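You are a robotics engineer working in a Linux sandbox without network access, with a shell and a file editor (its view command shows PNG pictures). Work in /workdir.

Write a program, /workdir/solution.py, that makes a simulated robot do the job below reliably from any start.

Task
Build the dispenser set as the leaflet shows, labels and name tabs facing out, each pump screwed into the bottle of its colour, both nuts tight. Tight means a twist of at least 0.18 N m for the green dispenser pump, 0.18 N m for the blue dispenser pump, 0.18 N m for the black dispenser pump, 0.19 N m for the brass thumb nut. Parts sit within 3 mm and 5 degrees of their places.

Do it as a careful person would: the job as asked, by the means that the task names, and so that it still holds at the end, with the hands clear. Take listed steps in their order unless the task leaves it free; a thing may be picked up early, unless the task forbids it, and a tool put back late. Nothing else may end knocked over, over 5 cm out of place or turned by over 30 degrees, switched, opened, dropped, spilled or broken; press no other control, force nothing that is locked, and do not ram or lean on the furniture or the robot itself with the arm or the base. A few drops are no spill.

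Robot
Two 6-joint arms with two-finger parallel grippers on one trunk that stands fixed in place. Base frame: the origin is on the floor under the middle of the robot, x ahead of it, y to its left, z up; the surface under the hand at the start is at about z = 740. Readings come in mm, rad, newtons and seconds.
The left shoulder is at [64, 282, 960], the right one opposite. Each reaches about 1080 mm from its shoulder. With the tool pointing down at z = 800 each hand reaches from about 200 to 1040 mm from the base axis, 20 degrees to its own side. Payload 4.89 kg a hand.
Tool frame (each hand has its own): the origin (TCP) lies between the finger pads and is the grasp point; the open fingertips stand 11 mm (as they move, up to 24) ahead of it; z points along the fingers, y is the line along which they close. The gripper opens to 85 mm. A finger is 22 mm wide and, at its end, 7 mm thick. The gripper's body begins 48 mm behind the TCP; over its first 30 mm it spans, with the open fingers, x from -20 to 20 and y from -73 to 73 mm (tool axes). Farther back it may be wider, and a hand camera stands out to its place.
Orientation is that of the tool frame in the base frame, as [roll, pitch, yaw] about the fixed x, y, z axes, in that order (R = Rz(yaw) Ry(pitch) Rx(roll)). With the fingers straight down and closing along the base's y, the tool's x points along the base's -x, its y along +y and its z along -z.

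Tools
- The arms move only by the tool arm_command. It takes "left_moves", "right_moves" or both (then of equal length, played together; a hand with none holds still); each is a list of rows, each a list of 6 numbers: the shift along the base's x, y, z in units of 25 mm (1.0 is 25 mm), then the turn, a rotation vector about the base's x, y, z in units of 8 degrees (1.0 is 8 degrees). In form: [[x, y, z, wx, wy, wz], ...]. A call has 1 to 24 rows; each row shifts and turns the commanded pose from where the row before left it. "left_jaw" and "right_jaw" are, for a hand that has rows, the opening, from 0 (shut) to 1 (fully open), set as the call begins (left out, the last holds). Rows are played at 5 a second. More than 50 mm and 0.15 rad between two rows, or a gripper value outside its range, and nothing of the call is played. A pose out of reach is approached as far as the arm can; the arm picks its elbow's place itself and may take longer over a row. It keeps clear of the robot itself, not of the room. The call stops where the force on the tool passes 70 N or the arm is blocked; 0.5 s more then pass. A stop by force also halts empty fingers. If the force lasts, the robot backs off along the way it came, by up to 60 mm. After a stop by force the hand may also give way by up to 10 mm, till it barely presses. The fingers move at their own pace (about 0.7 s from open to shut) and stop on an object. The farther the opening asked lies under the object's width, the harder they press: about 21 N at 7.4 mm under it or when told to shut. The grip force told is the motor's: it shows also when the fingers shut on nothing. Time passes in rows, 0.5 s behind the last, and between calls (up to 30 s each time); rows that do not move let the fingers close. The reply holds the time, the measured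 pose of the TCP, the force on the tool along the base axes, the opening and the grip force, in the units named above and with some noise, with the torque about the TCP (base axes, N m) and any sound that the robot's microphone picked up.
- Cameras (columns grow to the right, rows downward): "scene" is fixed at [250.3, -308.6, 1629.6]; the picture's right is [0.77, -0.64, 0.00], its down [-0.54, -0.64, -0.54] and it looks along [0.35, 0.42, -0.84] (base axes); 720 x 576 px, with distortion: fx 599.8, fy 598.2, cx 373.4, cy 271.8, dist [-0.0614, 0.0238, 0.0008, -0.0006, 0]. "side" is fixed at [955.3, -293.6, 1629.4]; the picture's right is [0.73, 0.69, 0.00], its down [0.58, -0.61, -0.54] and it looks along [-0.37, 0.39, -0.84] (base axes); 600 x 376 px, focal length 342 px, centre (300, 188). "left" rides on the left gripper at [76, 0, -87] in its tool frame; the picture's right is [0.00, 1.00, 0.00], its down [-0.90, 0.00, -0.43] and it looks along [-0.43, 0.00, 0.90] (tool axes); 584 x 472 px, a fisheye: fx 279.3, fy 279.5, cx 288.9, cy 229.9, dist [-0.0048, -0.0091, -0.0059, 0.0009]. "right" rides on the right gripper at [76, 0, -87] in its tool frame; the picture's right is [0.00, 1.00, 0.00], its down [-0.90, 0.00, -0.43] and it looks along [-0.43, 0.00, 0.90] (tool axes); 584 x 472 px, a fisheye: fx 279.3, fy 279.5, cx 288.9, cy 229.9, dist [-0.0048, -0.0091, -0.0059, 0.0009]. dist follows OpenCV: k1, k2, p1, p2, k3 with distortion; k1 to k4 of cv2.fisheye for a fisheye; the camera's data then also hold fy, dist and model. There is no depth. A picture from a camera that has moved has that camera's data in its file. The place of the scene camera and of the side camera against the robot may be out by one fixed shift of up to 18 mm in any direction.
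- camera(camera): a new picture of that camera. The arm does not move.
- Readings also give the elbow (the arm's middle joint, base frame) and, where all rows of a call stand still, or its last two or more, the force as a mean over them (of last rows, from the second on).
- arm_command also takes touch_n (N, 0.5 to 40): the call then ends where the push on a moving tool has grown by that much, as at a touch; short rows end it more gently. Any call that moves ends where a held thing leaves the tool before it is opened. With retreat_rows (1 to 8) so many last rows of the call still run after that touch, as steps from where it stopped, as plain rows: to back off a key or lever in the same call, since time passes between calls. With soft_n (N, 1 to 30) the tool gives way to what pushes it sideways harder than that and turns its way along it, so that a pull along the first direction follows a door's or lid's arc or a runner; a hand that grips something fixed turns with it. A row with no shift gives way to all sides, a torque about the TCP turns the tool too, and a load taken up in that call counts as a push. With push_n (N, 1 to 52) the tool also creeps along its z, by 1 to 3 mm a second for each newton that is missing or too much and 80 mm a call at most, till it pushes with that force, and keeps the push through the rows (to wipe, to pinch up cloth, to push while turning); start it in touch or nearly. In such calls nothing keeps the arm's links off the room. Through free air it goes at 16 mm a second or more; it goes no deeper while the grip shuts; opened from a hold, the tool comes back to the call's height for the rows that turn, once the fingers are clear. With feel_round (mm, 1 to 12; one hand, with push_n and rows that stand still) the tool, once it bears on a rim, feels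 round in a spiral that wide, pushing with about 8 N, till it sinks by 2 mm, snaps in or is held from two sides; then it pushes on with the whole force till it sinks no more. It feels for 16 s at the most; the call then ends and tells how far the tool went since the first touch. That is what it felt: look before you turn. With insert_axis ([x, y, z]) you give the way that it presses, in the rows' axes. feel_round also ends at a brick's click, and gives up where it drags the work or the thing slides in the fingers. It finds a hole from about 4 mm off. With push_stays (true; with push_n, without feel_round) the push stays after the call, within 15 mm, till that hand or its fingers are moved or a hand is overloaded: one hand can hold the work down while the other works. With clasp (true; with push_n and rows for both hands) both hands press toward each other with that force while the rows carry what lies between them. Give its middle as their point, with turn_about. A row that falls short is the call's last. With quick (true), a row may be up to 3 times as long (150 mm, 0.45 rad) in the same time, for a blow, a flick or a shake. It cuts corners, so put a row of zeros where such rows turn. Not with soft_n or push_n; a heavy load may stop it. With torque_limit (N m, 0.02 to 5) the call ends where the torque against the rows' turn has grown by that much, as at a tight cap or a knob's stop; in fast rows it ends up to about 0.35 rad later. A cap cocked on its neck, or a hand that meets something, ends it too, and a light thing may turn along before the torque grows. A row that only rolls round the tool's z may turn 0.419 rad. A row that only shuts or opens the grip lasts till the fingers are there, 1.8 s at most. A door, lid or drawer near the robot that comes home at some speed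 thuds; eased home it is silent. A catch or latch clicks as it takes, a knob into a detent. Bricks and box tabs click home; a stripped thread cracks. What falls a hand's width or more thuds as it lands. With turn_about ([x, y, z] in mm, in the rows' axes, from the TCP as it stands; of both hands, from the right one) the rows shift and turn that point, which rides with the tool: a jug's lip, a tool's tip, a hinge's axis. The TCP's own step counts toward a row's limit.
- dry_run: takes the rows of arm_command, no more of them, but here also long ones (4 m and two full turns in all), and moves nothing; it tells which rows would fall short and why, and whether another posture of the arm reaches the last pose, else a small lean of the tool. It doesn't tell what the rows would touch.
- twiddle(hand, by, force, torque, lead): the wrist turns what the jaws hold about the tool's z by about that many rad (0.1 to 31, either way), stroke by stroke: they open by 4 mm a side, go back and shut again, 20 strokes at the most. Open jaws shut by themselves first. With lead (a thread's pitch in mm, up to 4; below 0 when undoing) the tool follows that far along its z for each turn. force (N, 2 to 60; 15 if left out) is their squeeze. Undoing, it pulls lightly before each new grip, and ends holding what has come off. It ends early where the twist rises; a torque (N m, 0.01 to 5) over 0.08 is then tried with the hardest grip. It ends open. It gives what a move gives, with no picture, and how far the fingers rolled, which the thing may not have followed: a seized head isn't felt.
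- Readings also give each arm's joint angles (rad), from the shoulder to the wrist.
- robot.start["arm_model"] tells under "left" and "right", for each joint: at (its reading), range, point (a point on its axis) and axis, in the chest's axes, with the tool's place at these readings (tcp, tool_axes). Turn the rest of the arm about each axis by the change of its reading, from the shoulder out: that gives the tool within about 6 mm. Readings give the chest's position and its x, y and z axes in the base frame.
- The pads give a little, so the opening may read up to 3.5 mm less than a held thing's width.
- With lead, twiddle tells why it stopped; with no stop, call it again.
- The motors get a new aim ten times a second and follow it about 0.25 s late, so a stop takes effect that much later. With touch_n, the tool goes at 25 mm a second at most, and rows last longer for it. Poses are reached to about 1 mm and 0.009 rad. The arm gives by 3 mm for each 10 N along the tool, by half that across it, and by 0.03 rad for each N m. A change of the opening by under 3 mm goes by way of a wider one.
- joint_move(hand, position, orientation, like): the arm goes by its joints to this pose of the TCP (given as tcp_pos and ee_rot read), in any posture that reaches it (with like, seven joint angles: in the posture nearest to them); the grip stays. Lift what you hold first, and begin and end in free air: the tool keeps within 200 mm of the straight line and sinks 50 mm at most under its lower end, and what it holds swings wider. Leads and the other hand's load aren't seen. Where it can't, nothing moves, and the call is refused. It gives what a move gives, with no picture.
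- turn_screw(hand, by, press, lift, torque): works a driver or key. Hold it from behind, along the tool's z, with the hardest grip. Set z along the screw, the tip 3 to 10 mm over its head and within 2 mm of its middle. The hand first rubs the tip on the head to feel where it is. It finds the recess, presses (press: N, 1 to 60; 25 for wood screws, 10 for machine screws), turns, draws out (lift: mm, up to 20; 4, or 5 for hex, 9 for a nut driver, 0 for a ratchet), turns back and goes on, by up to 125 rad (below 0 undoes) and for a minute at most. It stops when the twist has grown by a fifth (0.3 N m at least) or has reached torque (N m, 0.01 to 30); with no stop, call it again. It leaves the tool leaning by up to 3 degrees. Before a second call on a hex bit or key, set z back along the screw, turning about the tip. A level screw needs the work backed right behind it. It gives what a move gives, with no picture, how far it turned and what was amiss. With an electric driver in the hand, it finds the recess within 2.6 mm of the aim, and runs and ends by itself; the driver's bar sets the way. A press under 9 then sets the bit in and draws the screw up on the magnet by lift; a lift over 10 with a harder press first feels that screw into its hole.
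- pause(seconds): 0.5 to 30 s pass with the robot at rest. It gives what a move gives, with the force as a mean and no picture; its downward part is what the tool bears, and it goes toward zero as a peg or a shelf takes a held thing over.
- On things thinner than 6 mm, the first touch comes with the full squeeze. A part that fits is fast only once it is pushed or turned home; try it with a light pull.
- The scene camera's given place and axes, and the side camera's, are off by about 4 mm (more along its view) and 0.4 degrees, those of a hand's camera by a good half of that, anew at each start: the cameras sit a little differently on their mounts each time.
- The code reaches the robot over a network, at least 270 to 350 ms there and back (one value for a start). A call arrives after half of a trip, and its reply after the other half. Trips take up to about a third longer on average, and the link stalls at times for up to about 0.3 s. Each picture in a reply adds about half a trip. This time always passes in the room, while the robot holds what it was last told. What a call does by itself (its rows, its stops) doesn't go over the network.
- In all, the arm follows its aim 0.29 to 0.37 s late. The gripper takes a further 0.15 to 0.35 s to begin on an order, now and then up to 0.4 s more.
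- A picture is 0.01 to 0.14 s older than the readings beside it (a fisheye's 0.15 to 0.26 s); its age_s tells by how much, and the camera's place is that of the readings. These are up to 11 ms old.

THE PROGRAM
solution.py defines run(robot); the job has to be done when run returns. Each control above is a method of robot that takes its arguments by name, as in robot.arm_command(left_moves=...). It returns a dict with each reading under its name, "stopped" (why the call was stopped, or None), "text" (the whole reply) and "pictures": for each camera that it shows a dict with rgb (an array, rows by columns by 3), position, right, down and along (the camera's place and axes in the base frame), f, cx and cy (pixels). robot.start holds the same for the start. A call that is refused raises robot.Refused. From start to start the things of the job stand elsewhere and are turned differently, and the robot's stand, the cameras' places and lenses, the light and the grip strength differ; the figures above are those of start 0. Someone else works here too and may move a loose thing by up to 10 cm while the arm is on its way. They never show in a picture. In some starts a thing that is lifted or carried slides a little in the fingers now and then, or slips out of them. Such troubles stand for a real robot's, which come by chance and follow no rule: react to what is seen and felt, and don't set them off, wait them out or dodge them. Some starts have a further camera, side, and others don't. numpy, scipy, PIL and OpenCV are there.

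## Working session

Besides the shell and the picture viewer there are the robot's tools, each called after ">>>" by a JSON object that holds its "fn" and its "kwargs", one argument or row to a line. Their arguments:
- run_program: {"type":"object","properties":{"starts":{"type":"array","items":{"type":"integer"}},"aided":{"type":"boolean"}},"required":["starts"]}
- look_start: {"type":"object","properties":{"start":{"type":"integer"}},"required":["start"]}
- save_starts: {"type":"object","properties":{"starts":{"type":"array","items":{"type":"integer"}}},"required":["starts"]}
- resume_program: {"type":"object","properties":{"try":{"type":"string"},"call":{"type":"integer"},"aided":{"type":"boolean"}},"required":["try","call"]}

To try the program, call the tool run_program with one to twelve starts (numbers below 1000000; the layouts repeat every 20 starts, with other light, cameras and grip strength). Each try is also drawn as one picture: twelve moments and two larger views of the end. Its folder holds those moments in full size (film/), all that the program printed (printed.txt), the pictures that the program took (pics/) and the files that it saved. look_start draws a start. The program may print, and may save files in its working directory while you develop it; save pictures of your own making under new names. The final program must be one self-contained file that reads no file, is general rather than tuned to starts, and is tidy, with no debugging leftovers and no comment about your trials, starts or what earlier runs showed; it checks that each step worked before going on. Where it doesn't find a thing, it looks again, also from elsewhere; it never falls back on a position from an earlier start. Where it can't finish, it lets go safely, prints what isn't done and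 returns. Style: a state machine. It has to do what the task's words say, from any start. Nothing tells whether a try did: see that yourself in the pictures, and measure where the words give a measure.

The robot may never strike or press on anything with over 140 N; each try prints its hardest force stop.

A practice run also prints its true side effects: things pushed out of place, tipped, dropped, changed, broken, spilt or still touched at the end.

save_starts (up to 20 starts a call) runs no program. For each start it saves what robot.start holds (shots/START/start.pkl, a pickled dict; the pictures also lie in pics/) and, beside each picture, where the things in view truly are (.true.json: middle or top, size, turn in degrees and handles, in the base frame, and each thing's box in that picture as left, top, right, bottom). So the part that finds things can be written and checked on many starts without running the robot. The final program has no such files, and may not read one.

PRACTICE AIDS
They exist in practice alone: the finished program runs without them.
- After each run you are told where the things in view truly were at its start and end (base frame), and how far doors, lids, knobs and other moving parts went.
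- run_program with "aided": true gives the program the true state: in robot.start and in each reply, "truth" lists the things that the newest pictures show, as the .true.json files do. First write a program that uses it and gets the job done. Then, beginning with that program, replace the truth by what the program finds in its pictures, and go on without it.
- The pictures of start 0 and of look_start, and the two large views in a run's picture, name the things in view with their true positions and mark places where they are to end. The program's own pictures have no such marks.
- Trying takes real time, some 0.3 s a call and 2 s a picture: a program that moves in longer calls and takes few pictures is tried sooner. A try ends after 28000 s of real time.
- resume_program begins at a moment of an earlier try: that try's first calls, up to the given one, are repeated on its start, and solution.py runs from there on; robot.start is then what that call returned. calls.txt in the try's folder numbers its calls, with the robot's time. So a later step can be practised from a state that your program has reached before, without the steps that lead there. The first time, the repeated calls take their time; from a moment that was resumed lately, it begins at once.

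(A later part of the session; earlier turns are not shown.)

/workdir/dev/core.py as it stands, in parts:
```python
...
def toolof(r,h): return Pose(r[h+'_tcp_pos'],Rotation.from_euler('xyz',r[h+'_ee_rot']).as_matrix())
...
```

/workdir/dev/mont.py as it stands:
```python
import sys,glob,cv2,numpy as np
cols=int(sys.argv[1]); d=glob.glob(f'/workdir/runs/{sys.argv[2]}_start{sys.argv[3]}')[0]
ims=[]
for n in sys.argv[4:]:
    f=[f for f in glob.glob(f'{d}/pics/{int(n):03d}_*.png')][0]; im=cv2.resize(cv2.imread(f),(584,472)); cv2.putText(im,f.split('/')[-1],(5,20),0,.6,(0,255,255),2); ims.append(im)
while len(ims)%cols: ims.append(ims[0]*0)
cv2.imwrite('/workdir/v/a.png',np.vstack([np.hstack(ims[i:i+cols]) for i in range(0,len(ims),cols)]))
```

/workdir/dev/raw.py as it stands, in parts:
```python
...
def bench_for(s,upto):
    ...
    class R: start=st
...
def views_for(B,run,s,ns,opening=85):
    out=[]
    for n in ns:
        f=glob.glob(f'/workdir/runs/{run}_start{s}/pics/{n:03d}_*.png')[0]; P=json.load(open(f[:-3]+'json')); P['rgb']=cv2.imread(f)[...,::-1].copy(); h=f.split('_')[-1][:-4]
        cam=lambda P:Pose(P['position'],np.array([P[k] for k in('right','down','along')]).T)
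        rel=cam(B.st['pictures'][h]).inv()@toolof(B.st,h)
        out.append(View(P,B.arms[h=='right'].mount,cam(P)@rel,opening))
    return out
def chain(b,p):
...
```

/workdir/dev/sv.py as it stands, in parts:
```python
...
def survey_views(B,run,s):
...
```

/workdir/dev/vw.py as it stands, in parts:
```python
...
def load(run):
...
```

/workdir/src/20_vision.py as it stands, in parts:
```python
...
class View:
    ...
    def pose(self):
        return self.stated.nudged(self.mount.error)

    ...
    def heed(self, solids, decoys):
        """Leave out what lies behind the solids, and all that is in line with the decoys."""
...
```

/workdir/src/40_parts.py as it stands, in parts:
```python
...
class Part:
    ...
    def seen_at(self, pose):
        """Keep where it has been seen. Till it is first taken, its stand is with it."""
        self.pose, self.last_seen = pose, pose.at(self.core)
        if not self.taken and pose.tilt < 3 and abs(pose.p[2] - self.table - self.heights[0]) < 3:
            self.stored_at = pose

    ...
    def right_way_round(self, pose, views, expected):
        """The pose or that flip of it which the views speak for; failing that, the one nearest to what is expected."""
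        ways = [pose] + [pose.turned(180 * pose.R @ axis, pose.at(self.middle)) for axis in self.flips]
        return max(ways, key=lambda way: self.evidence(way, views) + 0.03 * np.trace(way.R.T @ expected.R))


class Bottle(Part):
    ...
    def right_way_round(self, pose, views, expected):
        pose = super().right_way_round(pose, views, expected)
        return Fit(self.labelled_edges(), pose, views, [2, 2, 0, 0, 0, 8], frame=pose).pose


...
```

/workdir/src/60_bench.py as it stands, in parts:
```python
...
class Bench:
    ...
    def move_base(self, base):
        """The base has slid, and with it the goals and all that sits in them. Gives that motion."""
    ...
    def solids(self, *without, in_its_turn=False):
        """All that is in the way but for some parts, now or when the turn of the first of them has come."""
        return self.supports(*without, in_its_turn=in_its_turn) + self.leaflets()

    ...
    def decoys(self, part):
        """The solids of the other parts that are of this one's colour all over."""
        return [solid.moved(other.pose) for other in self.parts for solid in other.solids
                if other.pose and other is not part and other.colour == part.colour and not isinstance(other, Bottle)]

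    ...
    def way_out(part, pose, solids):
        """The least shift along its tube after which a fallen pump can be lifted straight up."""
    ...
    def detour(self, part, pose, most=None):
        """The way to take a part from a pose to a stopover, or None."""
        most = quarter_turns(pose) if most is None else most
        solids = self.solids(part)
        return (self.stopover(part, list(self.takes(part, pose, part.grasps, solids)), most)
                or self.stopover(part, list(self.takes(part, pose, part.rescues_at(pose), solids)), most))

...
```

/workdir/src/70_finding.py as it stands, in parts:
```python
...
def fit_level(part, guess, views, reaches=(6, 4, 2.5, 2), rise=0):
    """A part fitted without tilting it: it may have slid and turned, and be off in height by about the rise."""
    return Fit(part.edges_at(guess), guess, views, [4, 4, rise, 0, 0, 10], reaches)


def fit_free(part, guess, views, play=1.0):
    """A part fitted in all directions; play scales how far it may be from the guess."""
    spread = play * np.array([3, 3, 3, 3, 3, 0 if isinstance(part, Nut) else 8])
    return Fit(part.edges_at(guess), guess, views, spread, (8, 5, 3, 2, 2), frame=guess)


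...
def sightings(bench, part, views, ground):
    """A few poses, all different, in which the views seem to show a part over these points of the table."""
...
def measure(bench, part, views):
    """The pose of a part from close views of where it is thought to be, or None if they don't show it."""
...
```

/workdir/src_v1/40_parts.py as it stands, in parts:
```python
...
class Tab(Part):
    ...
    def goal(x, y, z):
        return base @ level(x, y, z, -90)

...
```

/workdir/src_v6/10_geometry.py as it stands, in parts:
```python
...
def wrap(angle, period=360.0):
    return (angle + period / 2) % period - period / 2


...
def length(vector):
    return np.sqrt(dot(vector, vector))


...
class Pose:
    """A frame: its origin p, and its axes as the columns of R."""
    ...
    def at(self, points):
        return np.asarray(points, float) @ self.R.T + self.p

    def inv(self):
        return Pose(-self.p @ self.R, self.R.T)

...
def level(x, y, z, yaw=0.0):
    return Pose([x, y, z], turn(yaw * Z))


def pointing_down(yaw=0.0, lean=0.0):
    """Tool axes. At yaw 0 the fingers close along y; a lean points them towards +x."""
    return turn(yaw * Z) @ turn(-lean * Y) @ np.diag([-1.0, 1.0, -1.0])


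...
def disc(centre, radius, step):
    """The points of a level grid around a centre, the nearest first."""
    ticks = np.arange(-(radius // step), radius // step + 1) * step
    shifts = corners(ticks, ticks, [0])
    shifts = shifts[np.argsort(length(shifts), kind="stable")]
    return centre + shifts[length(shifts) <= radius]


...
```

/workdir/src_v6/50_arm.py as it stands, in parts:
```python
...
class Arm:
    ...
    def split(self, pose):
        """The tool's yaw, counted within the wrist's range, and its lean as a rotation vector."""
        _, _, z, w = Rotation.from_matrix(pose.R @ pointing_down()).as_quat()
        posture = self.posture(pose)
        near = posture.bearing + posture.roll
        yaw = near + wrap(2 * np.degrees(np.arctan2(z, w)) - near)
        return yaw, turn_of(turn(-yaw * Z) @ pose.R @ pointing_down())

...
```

View /workdir/v/a.png

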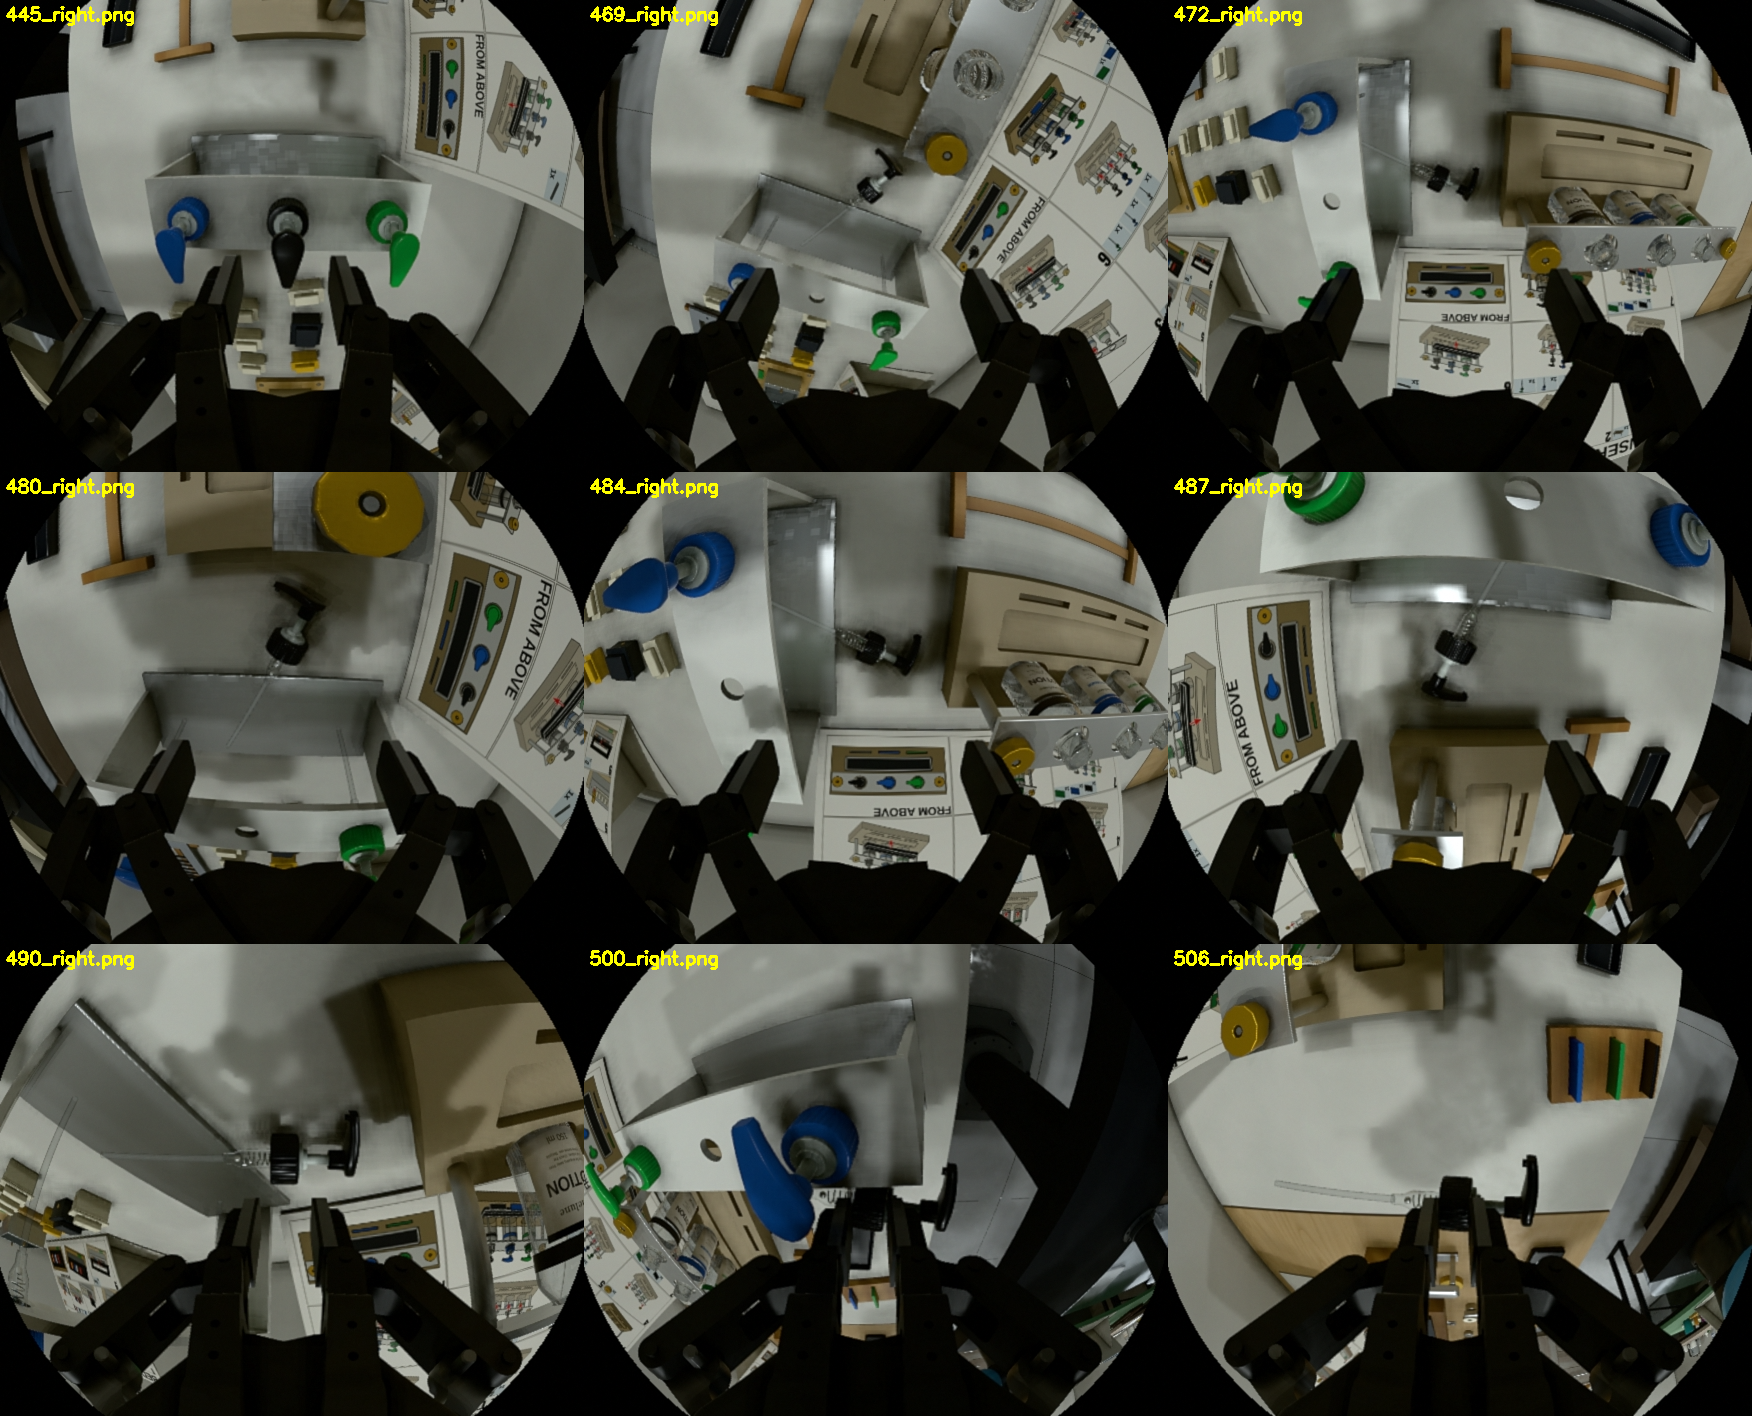

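```bash
cd /workdir && cat dev/build; cat dev/hooks.py | sed -n 1,200p; cat dev/logged.py
```

```text
#!/bin/bash
cd /workdir
if [ "$1" = dev ]; then
printf "import sys; sys.path.insert(0,'/workdir/dev')\nimport logged\n$2\nrun=logged.run\n" > solution.py
else
cat src/*.py > solution.py
fi
python3 -c "import ast;ast.parse(open('solution.py').read())"
"""Development only: drop parts on purpose to get pictures of fallen parts; test that threads stay tight."""
from logged import *
import logged,os,re,random
def start_no():
    m=re.search(r'start(\d+)',os.getcwd()); return int(m[1]) if m else None
def drop(s,rng):
    arm,part=s.arm,s.part
    def move(*route,**k):
        del arm.move
        tr=[arm.aim,*route]
        poses=[p for a,b in zip(tr,tr[1:]) if length(a.step_to(b))>.01 for p in arm.line(a,b,150)]
        k=rng.randint(1,max(len(poses)-2,1)); k0=max(k-2,0)
        if k0: arm.play(poses[:k0])
        s.robot.note('DROP',part.name,poses[k-1]@s.hold)
        if isinstance(part,Bottle) and rng.random()<.6: arm.move(arm.aim.shifted(10*Z).turned(28*turn(rng.uniform(0,360)*Z)@X)); arm.grip(70)
        else: arm.play(poses[k0:k+2],arm.opening+8)
        arm.move(arm.aim.shifted(40*Z))
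        raise Setback('DROP '+part.name)
    arm.move=move
    try: s.carry()
    finally: arm.__dict__.pop('move',None)
class Drops(Logged):
    P=(.3,.3,.3,.3,.6,.6,.5,.5,.5,.5,.5,.5,.5); MOST=9
    def take_stock(s,v):
        super().take_stock(v); r=s.rng=random.Random()
        s.drop={p.name for p,q in zip(s.bench.parts,s.P) if r.random()<q}; s.reviewed=True
    def place(s):
        if s.part.name in s.drop: s.drop.remove(s.part.name); s.force=s.rng.random()<.6; drop(s,s.rng)
        return super().place()
    force=False
    def step(s,state):
        if state is State.PICK and s.force:
            s.force=False; p=s.part
            if p.top(p.pose)<s.bench.table+50 and p.bottom(p.pose)<s.bench.table+2: state=State.DRAG; s.setbacks[p]-=1
        if state is State.SCREW: s.part.finished=True; return State.CHOOSE
        if state is State.CHOOSE and s.part and not s.part.finished and s.setbacks[s.part]>=s.MOST:
            p=s.part; print('SKIP',p.name); p.finished=True
            if isinstance(p,Bottle): s.bench.partner(p,Pump).finished=True
            if isinstance(p,Bar): s.bench.parts[4].finished=s.bench.parts[5].finished=True
        return super().step(state)
class Tight(Logged):
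    def review(s):
        out=super().review()
        for p in s.bench.parts[4:9:2]:
            s.part=p; s.robot.note('STATE RETIGHT',p.name); arm=s.go_over_thread(); arm.look(); s.tell('before',p,p.pose)
            if isinstance(p,Pump): s.tell('before',s.bench.partner(p,Bottle),p.pose)
            s.take_thread(); ok=s.tighten(50); arm.grip(p.turning.opening); s.rise(); arm.look(); s.tell('after %s'%ok,p,p.pose)
            if isinstance(p,Pump): s.tell('after',s.bench.partner(p,Bottle),p.pose)
        return State.END
def mixed(robot):
    n=start_no(); print('cwd',os.getcwd()[-30:])
    return (Data if (n%2 if n is not None else random.random()<.5) else Tight)(robot)
class Nuts(Logged):
    def yaw(s):
        s.robot.camera(camera=s.arm.side); t=s.true(s.part,s.part.goal.p); return t and t.get('yaw')
    def tighten(s,room):
        tw=s.arm.twist; L=[]
        def twist(*a,**k):
            o=tw(*a,**k); L.append(f'{s.arm.torque:.2f}/{s.yaw()}/w{s.arm.opening:.1f}'); return o
        s.arm.twist=twist; y=s.yaw()
        try: return super().tighten(room)
        finally: del s.arm.twist; s.robot.note('TIGHTEN',s.part.name,f'z{s.arm.pose.p[2]:.1f} g{s.arm.reading("grip_force"):.0f}',y,*L)
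    def choose(s):
        if not s.bench.parts[5].finished: return super().choose()
        for p in s.bench.parts[4:6]:
            s.part=p; s.robot.note('STATE RETIGHT',p.name); arm=s.go_over_thread()
            s.take_thread(); ok=s.tighten(20); arm.grip(p.turning.opening); s.rise()
        return State.END
class One(Logged):
    FORCE=0
    def step(s,state):
        if state is State.CHOOSE and s.part and s.part.finished or state is State.SCREW: return State.END
        if state is State.PICK and One.FORCE: One.FORCE-=1; state=State.DRAG
        return super().step(state)
class Plain(Logged):
    """Goes on from a plain run, just after part UPTO was let go of in the set."""
    RUN,START,UPTO,SIDE=None,0,0,1; LAST=None
    def survey(s):
        B=sv.bench_for(s.START,s.UPTO); views,fit,ns=sv.survey_views(B,s.RUN,s.START); os.chdir(here)
        for a,b in zip(s.arms,B.arms):
            a.mount.error=b.mount.error; v=a.look(); P=B.st['pictures'][a.side]
        s.bench=Bench(fit.pose,s.arms); s.arm=s.arms[s.SIDE]
        for i,(p,q) in enumerate(zip(s.bench.parts,B.parts)):
            p.seen_at(q.stored_at.shifted((fit.pose.p[2]-740)*Z))
            if i<=s.UPTO: p.pose=p.goal if i<s.UPTO else p.set_on; p.seated=p.taken=True; p.finished=p.tight=i<s.UPTO; p.turned=p.thread*p.tight; p.last_seen=p.pose.at(p.core)
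        for arm in (s.arms[s.SIDE],s.arms[1-s.SIDE]):
            s.use(arm); V=[]
            for yaw in (-60,0,60): s.travel(fit.pose@Pose([-150,0,300],pointing_down(yaw))); V.append(arm.look())
            arm.calibrate(V)
        s.part=s.bench.parts[s.UPTO]; return State.CHECK
    def choose(s):
        return State.END if s.bench.parts[s.LAST or s.UPTO].finished else super().choose()
"""Development wrapper: the real Job, with a log. The truth is only written to the log."""
from core import *
import core,io,traceback
from rec import Rec
from aid import myname,tpose
SCREW=True; RESUME=None; HOOK=None; LIMIT=2400; SKIP=False
class Logged(Job):
    def __init__(s,robot):
        robot.start.setdefault('arm_model',pickle.load(open('/workdir/shots/6/start.pkl','rb'))['arm_model'])
        super().__init__(Rec(robot)); s.t0=time.time()
    def true(s,part,near):
        ts=[t for t in s.robot.now if myname(t["name"])==part.name or ('nut' in t['name'] and 'nut' in part.name)]
        return min(ts,key=lambda t:length(np.array(t['centre'])-near)) if ts else None
    def tell(s,w,part,pose):
        t=s.true(part,pose.p if pose else part.goal.p)
        s.robot.note('  BELIEF',w,part.name,pose,'| TRUE',t and (tpose(t),t['tilt']))
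    def step(s,state):
        s.robot.tag=f"{state.name} {s.part.name if s.part and state is not State.CHOOSE else ''}"
        s.robot.note('STATE',s.robot.tag,s.robot.last['time_s'],round(time.time()-s.t0),round(time.process_time()))
        s.dump(state)
        if time.time()-s.t0>LIMIT: print('WATCHDOG'); return State.END
        if state is State.SCREW and not SCREW: s.part.finished=True; s.reviewed=True; return State.CHOOSE
        try: return super().step(state)
        except (Setback,s.robot.Refused) as e: s.robot.note('SETBACK',e); print(f'#{s.robot.n}',end=' '); raise
    def dump(s,state):
        class P(pickle.Pickler):
            def persistent_id(_,o):
                if o is s.robot: return 'robot'
                if isinstance(o,View): return 'none'
                if isinstance(o,dict) and 'time_s' in o: return 'reply'
        b=io.BytesIO(); P(b).dump((state,vars(s)))
        with open('states.pkl','ab') as f: pickle.dump((s.robot.n,b.getvalue()),f)
    def resume(s,run,n):
        state,v=restore(run,n,s.robot); vars(s).update(v); s.t0=time.time(); s.robot.n=n
        s.dump=lambda st: None
        def first(): del s.survey,s.dump; s.cal(); return state
        s.survey=first
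    def cal(s): pickle.dump(dict(base=(s.bench.base.p,s.bench.base.R),left=s.arms[0].mount.error,right=s.arms[1].mount.error,offset=[a.offset for a in s.arms]),open('cal.pkl','wb'))
    def take_stock(s,views):
        s.robot.note('BASE',s.bench.base,round(Fit.last.quality,2),[a.mount.error for a in s.arms],[a.offset for a in s.arms]); s.cal()
        super().take_stock(views)
        keep=s.robot.now; s.robot.now=[t for P in s.robot.shots for t in P['truth'] or ()]
        for p in s.bench.parts: s.tell('stock m=%d'%p.measured,p,p.pose)
        s.robot.now=keep
    def guesses(s):
        for g in super().guesses(): s.tell('guess',s.part,g); yield g
    def close_on(s,w):
        if s.robot.tag.startswith('PICK'): t=s.transfer; s.robot.note('  TRANSFER',t.arm.side,'w',t.grasp.width,'tool',t.source@t.grasp.pose,'to',t.target,'tool',t.target@t.grasp.pose)
        super().close_on(w)
    def last_look(s,g):
        try: o=super().last_look(g)
        except Setback: s.tell('over-miss',s.part,s.part.pose); raise
        s.tell('over',s.part,o); return o
    def seen_in_set(s,p,v):
        o=super().seen_in_set(p,v); s.tell('set',p,o); return o
def restore(run,n,robot):
    with open(glob.glob(f'/workdir/runs/{run}*/states.pkl')[0],'rb') as f:
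        got=None
        while f.peek(1):
            k,b=pickle.load(f)
            if k==n: got=b
    class U(pickle.Unpickler):
        def find_class(s,m,n):
            if run<'017' and n in('Transfer','Rest'): return type(n,(),{'__new__':lambda c,*a: object.__new__(c)})
            return super().find_class(m,n)
        def persistent_load(_,k): return {'robot':robot,'none':None,'reply':robot.start}[k]
    return U(io.BytesIO(got)).load()
def spy(j):
    fi=Fit.__init__
    def init(s,*a,**k): fi(s,*a,**k); Fit.last=s
    Fit.__init__=init
    def q(): f=getattr(Fit,'last',None); return '' if not f else f'q {f.quality:.2f} {f.best_quality:.2f} n {f.expected:.0f}'
    m,h,t=core.measure,core.hold_in,j.tell
    def measure(b,p,v):
        o=m(b,p,v)
        if len(v)>1: j.tell('measure',p,o)
        return o
    def hold_in(v,p,hold):
        o=h(v,p,hold); j.tell('held'+(' SLID' if o is not hold else ''),p,v.tool@o); j.robot.note('  HOLDFIT',(v.tool@hold).step_to(Fit.last.pose),'EXP',v.tool@hold); return o
    core.measure,core.hold_in=measure,hold_in
    Logged.tell0=Logged.tell
    Logged.tell=lambda s,w,p,pose: s.tell0(w+('' if 'stock' in w else ' '+q()),p,pose)
def run(robot):
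    j=(HOOK or Logged)(robot); spy(j)
    if RESUME: j.resume(*RESUME)
    try: j.run()
    except Exception: traceback.print_exc(file=sys.stdout)
    print(f'calls {j.robot.n} real {time.time()-j.t0:.0f} cpu {time.process_time():.0f}')
```

```bash
cd /workdir && export OMP_NUM_THREADS=1 OPENBLAS_NUM_THREADS=1; cat > dev/t831.py <<'E'
from raw import *
B=bench_for(831,6); 
# true places of this start
for p,(x,y,yaw) in zip(B.parts[6:9],((591,-293,-93),(521,-290,-93),(661,-296,-93))): p.seen_at(level(x,y,855,yaw))
p=B.parts[6]; p.taken=True; p.pose=None
V=[v.heed(B.solids(p),B.decoys(p)) for v in views_for(B,'030',831,(469,472,475))]
g=sightings(B,p,V,disc(np.array([610,-200,740]),100,4)); print(g)
p.pose=g[0]
V=[v.heed(B.solids(p),B.decoys(p)) for v in views_for(B,'030',831,(480,484,487))]
p.pose=measure(B,p,V); print(p.pose,p.pose.R[:,2])
print(B.way_out(p,p.pose,B.solids(p)))
print(chain(B,p))
tr=B.detour(p,p.pose); print(tr.source@tr.grasp.pose,tr.target,tr.target@tr.grasp.pose)
E
cd dev && python3 t831.py
```

```text
[[610.9, -226.3, 751.0] yaw 151.2 tilt 90.0, [627.4, -180.1, 744.6] yaw 157.3 tilt 90.0]
[610.7, -225.5, 750.6] yaw 150.9 tilt 90.0 [0.49 0.87 0.  ]
[0. 0. 0.]
 rw16c78l36>t90l14 rw28c48l45>t0l45 OK 20s
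[598.4, -209.0, 776.4] yaw 150.9 tilt 144.0 [406.4, -180.0, 754.0] yaw -90.0 tilt 90.0 [397.9, -187.9, 784.9] yaw -90.0 tilt 165.7
```

```bash
cd /workdir && ls runs/030_start838/pics | tail -5; cat dev/sv.py dev/sv6.py; cat runs/030_start838/printed.txt | head; cat src/10_geometry.py
```

```text
926_left.png
929_left.json
929_left.png
933_left.json
933_left.png
from raw import *
import sys
def survey_views(B,run,s):
    d=f'/workdir/runs/{run}_start{s}'
    fs=[f for f in sorted(glob.glob(d+'/pics/*.png')) if '/000_' not in f]
    ns=sorted(int(f.split('/')[-1].split('_')[0]) for f in fs)
    k=0
    side=lambda n:glob.glob(f'{d}/pics/{n:03d}_*.png')[0].split('_')[-1][:-4]
    while not(side(ns[k])=='right' and side(ns[k+1])=='right' and side(ns[k+8])=='right' and side(ns[k+9])=='left'): k+=1
    r=ns[k:k+9]; l=ns[k+9:k+18]
    views=views_for(B,run,s,r[:4]+l[:4]); bv=views_for(B,run,s,r[4:]+l[4:],0)
    fit=Fit(base_edges(5), B.base, bv+views, [10, 10, 10, 0, 0, 5], (8, 6, 4, 3, 2, 2), mounts=[a.mount for a in B.arms])
    return views,fit,r[:4]+l[:4]
if __name__=='__main__':
  for s in map(int,sys.argv[2:]):
    T=bench_for(s,0)
    views,fit,ns=survey_views(T,sys.argv[1],s); print(s,fit.pose,fit.quality,ns)
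    B=Bench(fit.pose,T.arms)
    for part,t in zip(B.parts,T.parts):
        ground = B.base.at(corners(*(np.arange(*span, part.grain) for span in WORK_AREA), [0]))
        fits = sorted(standing(B, part, views, ground),key=lambda f:-f.best_quality)
        print(part.name,t.pose.p.round(),[(f.pose.p.round().tolist(),round(f.best_quality,2),round(f.quality,2)) for f in fits if f.best_quality>.3])
        if convincing(fits): part.seen_at(fits[0].pose)
from sv import *
for rs in sys.argv[1:]:
    run,s=rs.split('_start'); s=int(s)
    T=bench_for(s,13); views,fit,ns=survey_views(T,run,s); T.move_base(fit.pose)
    d=f'/workdir/runs/{rs}/pics/'
    js=sorted((int(f.split('/')[-1].split('_')[0]),json.load(open(f))) for f in glob.glob(d+'*.json') if 'true' not in f and '/000_' not in f)
    out=[]
    for n,P in js:
        if n<380: continue
        cam=Pose(P['position'],np.array([P[k] for k in('right','down','along')]).T); P0=T.st['pictures']['left']
        tool=cam@Pose(P0['position'],np.array([P0[k] for k in('right','down','along')]).T).inv()@toolof(T.st,'left')
        for p in T.parts[6:9]:
            e=tool.p-p.goal.p
            if length(e[:2])<25 and 85<e[2]<110:
                v=views_for(T,run,s,[n],34); p.pose=p.set_on; f,*g=[fit_free(p,q,v,.25) for q in p.ways_to_sit()]; g=max(g,key=lambda f:f.quality)
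                out.append(f'{p.name[:3]}{n} l{180-tool.tilt:.0f} q{f.quality:.2f} vs {g.quality:.2f} d{length(g.pose.p-p.set_on.p):.1f} t{g.pose.tilt:.1f}')
    print(rs[9:],' | '.join(out),flush=True)
PICK: the left arm was stopped in row 8 (left hand): the held thing left the tool
The dispenser set is built.
import enum
import functools
import itertools
from collections import Counter, namedtuple

import cv2
import numpy as np
from scipy.spatial import ConvexHull
from scipy.spatial.transform import Rotation

# Lengths are in mm and angles in degrees, unless a name says otherwise.

# --------------------------------------------------------------------------
# Geometry
# --------------------------------------------------------------------------

X, Y, Z = np.eye(3)


def turn(vector):
    """The rotation matrix of a rotation vector."""
    return cv2.Rodrigues(np.radians(np.asarray(vector, float)))[0]


def turn_of(matrix):
    """The rotation vector of a rotation matrix."""
    return Rotation.from_matrix(matrix).as_rotvec(degrees=True)


def wrap(angle, period=360.0):
    return (angle + period / 2) % period - period / 2


def dot(first, second):
    return np.einsum("...i,...i", first, second)


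def length(vector):
    return np.sqrt(dot(vector, vector))


def unit(vector):
    return vector / (length(vector)[..., None] + 1e-12)


def heading(vector):
    return float(np.degrees(np.arctan2(vector[1], vector[0])))


class Pose:
    """A frame: its origin p, and its axes as the columns of R."""

    def __init__(self, p=(0, 0, 0), R=None):
        self.p = np.array(p, float)
        self.R = np.eye(3) if R is None else np.array(R, float)

    def __matmul__(self, other):
        return Pose(self.at(other.p), self.R @ other.R)

    def __repr__(self):
        x, y, z = self.p
        return f"[{x:.1f}, {y:.1f}, {z:.1f}] yaw {self.yaw:.1f} tilt {self.tilt:.1f}"

    def at(self, points):
        return np.asarray(points, float) @ self.R.T + self.p

    def inv(self):
        return Pose(-self.p @ self.R, self.R.T)

    def shifted(self, shift):
        return Pose(self.p + shift, self.R)

    def at_height(self, z):
        return Pose([self.p[0], self.p[1], z], self.R)

    def turned(self, vector, about=None):
        """Turned about the outer frame's axes, through a point (or its own origin)."""
        about = self.p if about is None else about
        matrix = turn(vector)
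        return Pose(about + matrix @ (self.p - about), matrix @ self.R)

    def nudged(self, step):
        """Shifted by step[:3] and turned by step[3:], in its own axes."""
        return self @ Pose(step[:3], turn(step[3:]))

    def step_to(self, other):
        """The step with which nudged() gives the other pose."""
        relative = self.inv() @ other
        return np.r_[relative.p, turn_of(relative.R)]

    @property
    def yaw(self):
        return heading(self.R[:, 0])

    @property
    def tilt(self):
        return float(np.degrees(np.arccos(np.clip(self.R[2, 2], -1, 1))))


def level(x, y, z, yaw=0.0):
    return Pose([x, y, z], turn(yaw * Z))


def pointing_down(yaw=0.0, lean=0.0):
    """Tool axes. At yaw 0 the fingers close along y; a lean points them towards +x."""
    return turn(yaw * Z) @ turn(-lean * Y) @ np.diag([-1.0, 1.0, -1.0])


def corners(xs, ys, zs):
    return np.array(list(itertools.product(xs, ys, zs)), float)


def disc(centre, radius, step):
    """The points of a level grid around a centre, the nearest first."""
    ticks = np.arange(-(radius // step), radius // step + 1) * step
    shifts = corners(ticks, ticks, [0])
    shifts = shifts[np.argsort(length(shifts), kind="stable")]
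    return centre + shifts[length(shifts) <= radius]


def skin(block, spacing):
    """Points all over the convex hull of a set of points."""
    hull = ConvexHull(block)
    points = [block[hull.vertices]]
    for a, b, c in block[hull.simplices]:
        count = int(length(np.array([a - b, b - c, c - a])).max() / spacing * 2) + 1
        u, v = np.triu_indices(count + 1)
        points.append((np.outer(u, a) + np.outer(v - u, b) + np.outer(count - v, c)) / count)
    points = np.vstack(points)
    return points[np.unique(np.rint(points / spacing), axis=0, return_index=True)[1]]


def balls(points, radius):
    """Rows of x, y, z and radius."""
    return np.c_[points, np.full(len(points), float(radius))]


class Solid:
    """A box whose upright edges are rounded. A single number for an axis is a half size."""

    def __init__(self, xs, ys, zs, radius=0.0, frame=Pose()):
        self.bounds = np.array([(-span, span) if np.isscalar(span) else span for span in (xs, ys, zs)], float)
        self.radius, self.frame = radius, frame
        self.middle = frame.at(self.bounds.mean(1))
        self.half = np.ptp(self.bounds, axis=1) / 2
        self.extent = abs(frame.R) @ self.half

    def moved(self, pose):
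        return Solid(*self.bounds, self.radius, pose @ self.frame)

    def distance(self, points):
        over = abs((points - self.middle) @ self.frame.R) - self.half
        flat, up = over[..., :2] + self.radius, over[..., 2]
        side = length(np.maximum(flat, 0)) + np.minimum(flat.max(-1), 0) - self.radius
        return np.hypot(np.maximum(side, 0), np.maximum(up, 0)) + np.minimum(np.maximum(side, up), 0)

    def far_side(self, eye, rays):
        """How far from the eye each ray leaves the solid; endless if it misses."""
        half = self.half - 0.15 * self.radius * (X + Y)
        start, rays = (eye - self.middle) @ self.frame.R, rays @ self.frame.R + 1e-9
        enters, leaves = (-start / rays - abs(half / rays)).max(-1), (-start / rays + abs(half / rays)).min(-1)
        return np.where(leaves > np.maximum(enters, 0), leaves, np.inf)

    def block(self):
        """The solid as a convex set of points."""
        core = corners(*np.outer(self.half - [self.radius, self.radius, 0], (-1, 1)))
        ring = np.array([turn(angle * Z) @ X for angle in range(0, 360, 30)]) * self.radius
        points = np.unique((core[:, None] + ring).reshape(-1, 3).round(6), axis=0)
        return self.middle + points @ self.frame.R.T


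def clearance(spheres, solids, enough):
    """How far some balls keep off the solids, counted up to what is enough."""
    points, radii = spheres[:, :3], spheres[:, 3]
    margin = radii.max() + enough
    low, high = points.min(0), points.max(0)
    middle, extent = (low + high) / 2, (high - low) / 2 + margin
    gap = enough
    for solid in solids:
        if (abs(solid.middle - middle) < solid.extent + extent).all():
            near = (abs(points - solid.middle) < solid.extent + margin).all(1)
            gap = (solid.distance(points[near]) - radii[near]).min(initial=gap)
    return gap


# --------------------------------------------------------------------------
# The hand's shape, in the tool frame
# --------------------------------------------------------------------------

FULL_OPENING = 85.0
CAMERA = np.array([76.0, 0.0, -87.0])


def fingertip(opening):
    """How far the fingertips stand ahead of the TCP."""
    return float(np.interp(opening, [0, 20, 28, 38, 48, 60, 72, 85],
                           [23.7, 23.9, 23.5, 22.6, 21.2, 18.9, 15.7, 11.0]))


def gripper_blocks(opening):
    """The fingers, their links and the palm, as convex sets of points in the tool frame."""
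    half, tip = opening / 2, fingertip(opening)
    knuckle_y = np.interp(opening, [0, 38, 85], [62, 67, 69])
    knuckle_z = np.interp(opening, [0, 38, 85], [-62, -75, -91])
    pad = corners((-11, 11), (half, half + 7.5), (tip, tip - 38))
    back = corners((-11, 11), (half + 6, half + 13), (tip - 6, tip - 38))
    links = np.vstack([corners((-14, 14), (half + 1, half + 13), [tip - 38]),
                       corners((-14, 14), [half + 31], [tip - 45]),
                       corners((-14, 14), [knuckle_y], [knuckle_z]),
                       corners((-20, 20), (half + 1, half + 13), [tip - 46]),
                       corners((-20, 20), (6, 30), [-84])])
    palm = np.vstack([corners((-12, 12), (-20, 20), [-49]), corners((-18, 18), (-40, 40), [-85])])
    return [block * [1, side, 1] for block in (pad, back, links) for side in (-1, 1)] + [palm]


@functools.cache
def hand_balls(opening):
    """Balls that cover the hand, with some room to spare."""
    blocks = gripper_blocks(opening) + [corners((-54, -30), (-22, 22), (-85, -121)),
                                        corners((64, 97), (-16, 16), (-84, -115)),
                                        corners((35, 66), (-16, 16), (-105, -126)),
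                                        corners((-20, 20), (-45, 45), (-85, -102)),
                                        Solid(38, 38, (-205, -102), 38).block()]
    return np.vstack([balls(skin(block, 5), 1.5) for block in blocks[:4]]
                     + [balls(skin(block, 9), 4) for block in blocks[4:]])


def backed_off(tool, rise):
    """The tool raised by so much, along a way on which the open fingers slide off what is between them."""
    closing = tool.R[:, 1]
    way = Z - closing[2] * closing
    return tool.shifted(rise * way / way[2])


def viewpoint(target, distance, bearing, slant):
    """The tool pose whose camera looks at a target along a bearing, slant degrees off the vertical."""
    axes = pointing_down(bearing, slant - 15)
    return Pose(target - distance * pointing_down(bearing, slant)[:, 2] - axes @ CAMERA, axes)
```

```bash
cd /workdir/dev && export OMP_NUM_THREADS=1 OPENBLAS_NUM_THREADS=1; cat > sv7.py <<'E'
from sv import *
TRUE={830:((-92,-91,-91),(-90,-91,-91)),832:((-86,-88,-92),(-91,-90,-91)),833:((-89,-85,-91),(-91,-90,-91)),834:((-90,-92,-88),(-91,-91,-91)),835:((-91,-90,-90),(-91,-91,-91)),836:((-90,-90,-90),(-91,-91,-91)),837:((-91,-90,-90),(-91,-91,-91)),838:((-95,-94,-96),(-92,-91,-92)),839:((-91,-90,-87),(-91,-91,-90)),840:((-87,-90,-94),(-91,-91,-91)),841:((-90,-88,-92),(-90,-91,-91))}
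for s in map(int,sys.argv[1:]):
    run='030'; rs=f'{run}_start{s}'
    T=bench_for(s,13); views,fit,ns=survey_views(T,run,s); T.move_base(fit.pose)
    d=f'/workdir/runs/{rs}/pics/'
    js=sorted((int(f.split('/')[-1].split('_')[0]),json.load(open(f))) for f in glob.glob(d+'*.json') if 'true' not in f and '/000_' not in f)
    last=views_for(T,run,s,[n for n,_ in js[-3:]])
    tools={}
    for n,P in js:
        cam=Pose(P['position'],np.array([P[k] for k in('right','down','along')]).T); P0=T.st['pictures']['left']
        tools[n]=cam@Pose(P0['position'],np.array([P0[k] for k in('right','down','along')]).T).inv()@toolof(T.st,'left')
    # measure_set views: camera looks at the middle bottle at slant 55
    ms=[i for i,(n,P) in enumerate(js) if length(np.array(P['position'])-(T.parts[1].goal.at([0,0,70])-200*pointing_down(0,55)[:,2]))<12]
    for k,p in enumerate(T.parts[6:9]):
        b=T.parts[k]; out=[]
        for n,P in js:
            e=tools[n].p-p.goal.p
            if n>380 and length(e[:2])<25 and 85<e[2]<110:
                i=[i for i in ms if js[i][0]<n][-1]; V=views_for(T,run,s,[js[j][0] for j in (i-1,i,i+1)])
                b0=b.right_way_round(fit_free(b,b.goal,V,.25).pose,V,b.goal).yaw
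                v=views_for(T,run,s,[n],34); f=fit_free(p,p.set_on,v,.25); g=fit_level(p,p.set_on,v)
                out.append(f'#{n} bottle0 {b0:.1f} seton {wrap(f.pose.yaw-536):.1f} {wrap(g.pose.yaw-536):.1f} q{f.quality:.2f} tool {wrap(tools[n].yaw-536,180):.1f}')
        f=fit_level(p,p.goal,last); bb=b.right_way_round(fit_free(b,b.goal,last,.25).pose,last,b.goal).yaw
        print(s,p.name[:5],*out,f'| end seen {f.pose.yaw:.1f} {bb:.1f} true',TRUE[s][0][k],TRUE[s][1][k],flush=True)
E
python3 sv7.py 830 832 833 834 835 > /tmp/a & python3 sv7.py 836 837 838 839 840 841 > /tmp/b; wait; cat /tmp/a /tmp/b
```

```text
830 black #448 bottle0 -90.0 seton -90.1 -89.4 q0.82 tool 90.0 | end seen -89.0 -89.8 true -92 -90
830 blue  #524 bottle0 -88.2 seton -89.5 -89.3 q0.92 tool -89.9 | end seen -84.7 -89.9 true -91 -91
830 green #601 bottle0 -90.5 seton -90.2 -89.8 q0.84 tool -89.8 | end seen -86.6 -91.3 true -91 -91
832 black #487 bottle0 -89.6 seton -90.4 -90.8 q0.81 tool -90.0 | end seen -83.7 -90.0 true -86 -91
832 blue  #563 bottle0 -90.6 seton -90.1 -90.0 q0.85 tool 89.8 | end seen -82.0 -89.9 true -88 -90
832 green #642 bottle0 -92.3 seton -90.3 -89.9 q0.88 tool 89.8 | end seen -87.1 -91.7 true -92 -91
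833 black #490 bottle0 -87.9 seton -89.6 -89.6 q0.72 tool -89.8 | end seen -85.2 -90.6 true -89 -91
833 blue  #562 bottle0 -88.2 seton -89.4 -89.1 q0.88 tool -89.8 | end seen -79.4 -89.6 true -85 -90
833 green #636 bottle0 -91.1 seton -89.5 -89.4 q0.83 tool -89.8 | end seen -86.4 -90.9 true -91 -91
834 black #588 bottle0 -88.3 seton -90.0 -90.0 q0.90 tool -89.9 | end seen -86.4 -90.2 true -90 -91
834 blue  #671 bottle0 -90.5 seton -89.6 -89.4 q0.90 tool 89.8 | end seen -86.6 -88.2 true -92 -91
834 green #747 bottle0 -90.7 seton -89.8 -89.8 q0.88 tool 89.6 | end seen -83.1 -90.7 true -88 -91
835 black #450 bottle0 -89.1 seton -90.2 -90.3 q0.73 tool 89.8 | end seen -89.7 -89.9 true -91 -91
835 blue  #526 bottle0 -89.9 seton -89.6 -89.1 q0.89 tool 89.8 | end seen -85.4 -89.1 true -90 -91
835 green #603 bottle0 -90.5 seton -89.9 -89.9 q0.79 tool 89.8 | end seen -86.9 -92.1 true -90 -91
836 black #458 bottle0 -88.6 seton -89.6 -89.3 q0.79 tool -89.8 | end seen -84.5 -89.5 true -90 -91
836 blue  #534 bottle0 -90.4 seton -89.7 -89.7 q0.88 tool 89.8 | end seen -84.7 -90.3 true -90 -91
836 green #610 bottle0 -90.4 seton -90.0 -89.7 q0.84 tool 89.7 | end seen -85.4 -91.9 true -90 -91
837 black #470 bottle0 -87.2 seton -89.7 -89.5 q0.76 tool -89.6 | end seen -88.7 -89.5 true -91 -91
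837 blue  #557 bottle0 -89.5 seton -89.6 -89.0 q0.86 tool -89.4 | end seen -84.2 -90.1 true -90 -91
837 green #634 bottle0 -90.9 seton -89.7 -89.5 q0.83 tool -90.0 | end seen -85.4 -92.1 true -90 -91
838 black #533 bottle0 -88.2 seton -90.1 -90.0 q0.88 tool 90.0 | end seen -90.6 -91.8 true -95 -92
838 blue  #621 bottle0 -86.6 seton -89.5 -89.2 q0.87 tool 89.9 | end seen -87.7 -89.3 true -94 -91
838 green #709 bottle0 -91.3 seton -89.9 -90.0 q0.82 tool 90.0 | end seen -91.1 -90.1 true -96 -92
839 black #600 bottle0 -89.0 seton -89.8 -89.7 q0.77 tool -89.9 | end seen -87.9 -90.0 true -91 -91
839 blue  #674 bottle0 -89.5 seton -89.7 -89.3 q0.90 tool 89.8 | end seen -85.4 -90.8 true -90 -91
839 green #750 bottle0 -91.0 seton -89.6 -89.2 q0.81 tool 89.8 | end seen -83.3 -90.9 true -87 -90
840 black #492 bottle0 -85.9 seton -86.5 -85.3 q0.79 tool -86.3 | end seen -81.0 -89.6 true -87 -91
840 blue  #570 bottle0 -91.3 seton -89.9 -89.9 q0.86 tool 90.0 | end seen -83.6 -88.5 true -90 -91
840 green #651 bottle0 -95.8 seton -94.6 -95.8 q0.80 tool 84.0 | end seen -87.3 -93.4 true -94 -91
841 black #664 bottle0 -89.5 seton -90.5 -91.0 q0.71 tool 89.7 | end seen -87.4 -89.5 true -90 -90
841 blue  #742 bottle0 -90.9 seton -89.9 -89.7 q0.82 tool 89.5 | end seen -83.0 -91.0 true -88 -91
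841 green #825 bottle0 -92.3 seton -89.7 -89.2 q0.80 tool 89.6 | end seen -87.7 -92.3 true -92 -91
```

```bash
cd /workdir && cp -r src src_v7 && cat dev/ed.py && cat dev/mock.py | head -120; python3 dev/mont.py 2 030 831 445 578 581 610
```

```text
import glob
def F(n): return glob.glob(f'/workdir/src/{n}*')[0] if isinstance(n,int) else '/workdir/'+n
def sub(n,a,b):
    f=F(n); s=open(f).read(); assert a in s,(f,a); open(f,'w').write(s.replace(a,b))
def between(n,a,b,new):
    f=F(n); s=open(f).read(); i=s.index(a); j=s.index(b,i+1) if b else len(s); open(f,'w').write(s[:i]+new+s[j:])
"""Kinematic mock: runs the whole state machine with truth for vision."""
from plan20 import *
import core
class MR:
    class Refused(Exception): pass
    def __init__(s,st):
        s.start=st; s.r={k:v for k,v in st.items() if k.startswith(('left','right'))}; s.r['stopped']=None; s.n=0; s.rows=0; s.pics=0
    def arm_command(s,**k):
        h='left' if 'left_moves' in k else 'right'; T=toolof(s.r,h); s.n+=1; j=s.job; a=j.arms[h=='right']; s.r=dict(s.r)
        assert len(k[h+'_moves'])<=24
        for r in np.array(k[h+'_moves']):
            s.rows+=1
            if length(r[:3])*25>50 or length(r[3:])*8>(24 if length(np.cross(unit(r[3:]),T.R[:,2]))<.03 else 8.59): print('   BIG ROW',r,j.st)
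            T=T.turned(r[3:]*8).shifted(r[:3]*25); po=a.posture(T)
            if min(po.spare,po.fold)<3 or abs(po.roll)>174: print('   LIMIT',np.round(po[:4]),j.st)
        s.r['stopped']=None
        if 'touch_n' in k and j.hold and T.p[2]<(j.transfer.target@j.hold.inv()).p[2]: T.p[2]=(j.transfer.target@j.hold.inv()).p[2]; s.r['stopped']='touch'
        s.r[h+'_tcp_pos']=T.p; s.r[h+'_ee_rot']=Rotation.from_matrix(T.R).as_euler('xyz')
        if h+'_jaw' in k:
            w=k[h+'_jaw']*85
            if j.st.startswith('PICK') and w==0: w=j.transfer.grasp.width
            if j.st.startswith(('SCREW','STRAI')): w=max(w,j.part.turning.width)
            s.r[h+'_width']=w
        return s.r
    def pause(s,seconds): s.n+=1; return s.r
class MJ(Job):
    def step(s,state):
        s.st=f"{state.name} {s.part.name if s.part else ''}"; t=time.time(); o=super().step(state)
        if time.time()-t>4: print('   SLOW',s.st,round(time.time()-t))
        if state.name=='PICK': s.out.append(s.part.name.split()[-1][:3]+f":{s.arm.side[0].upper()}{s.transfer.grasp.cost:.0f}"+'*'*int(length(s.transfer.target.p-s.part.set_on.p)>1))
        if state.name in('PLACE','SET_DOWN'): s.T[s.part]=s.part.pose
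        return o
    def find_base(s): return s.b
    def take_stock(s,views):
        T=truth(s.n); nuts=[t for t in T if 'nut' in t['name']]; nuts.sort(key=lambda t:length(t['centre']-s.bench.parts[4].goal.p)); s.T={}
        for p in s.bench.parts:
            t=nuts.pop(0) if isinstance(p,Nut) else [t for t in T if myname(t['name'])==p.name][0]
            p.seen_at(tpose(t)); p.measured=not isinstance(p,Bottle)
        s.tweak()
    def tweak(s): pass
    def seen_in_set(s,p,v): return p.pose
    def stroke(s):
        a=s.arm; l=a.posture(a.aim).roll+ROLL_LIMIT; need=s.part.thread+26*isinstance(s.part,Pump)-s.part.turned; a.twist(min(l,need)); return need<l
class FF:
    def __init__(s,e,g,*a,**k): s.pose=g; s.quality=s.best_quality=1; s.expected=100
core.Fit=FF; core.measure=lambda b,p,v:p.pose; core.hold_in=lambda v,p,h:h; Arm.calibrate=lambda s,v:None
class VV:
    def heed(s,*a): return s
def look(s): s.robot.pics+=1; return VV()
Arm.look=look
def go(n,cls=MJ):
    r=MR(pickle.load(open(f'shots/{n}/start.pkl','rb'))); j=cls(r); r.job=j; j.n=n; j.b=level(*BS[n],740); j.out=[]; t=time.time(); j.run()
    print(n,*j.out,r.n,r.rows,r.pics,f'{time.time()-t:.0f}s',flush=True)
if __name__=='__main__':
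    for n in map(int,sys.argv[1:]): go(n)
```

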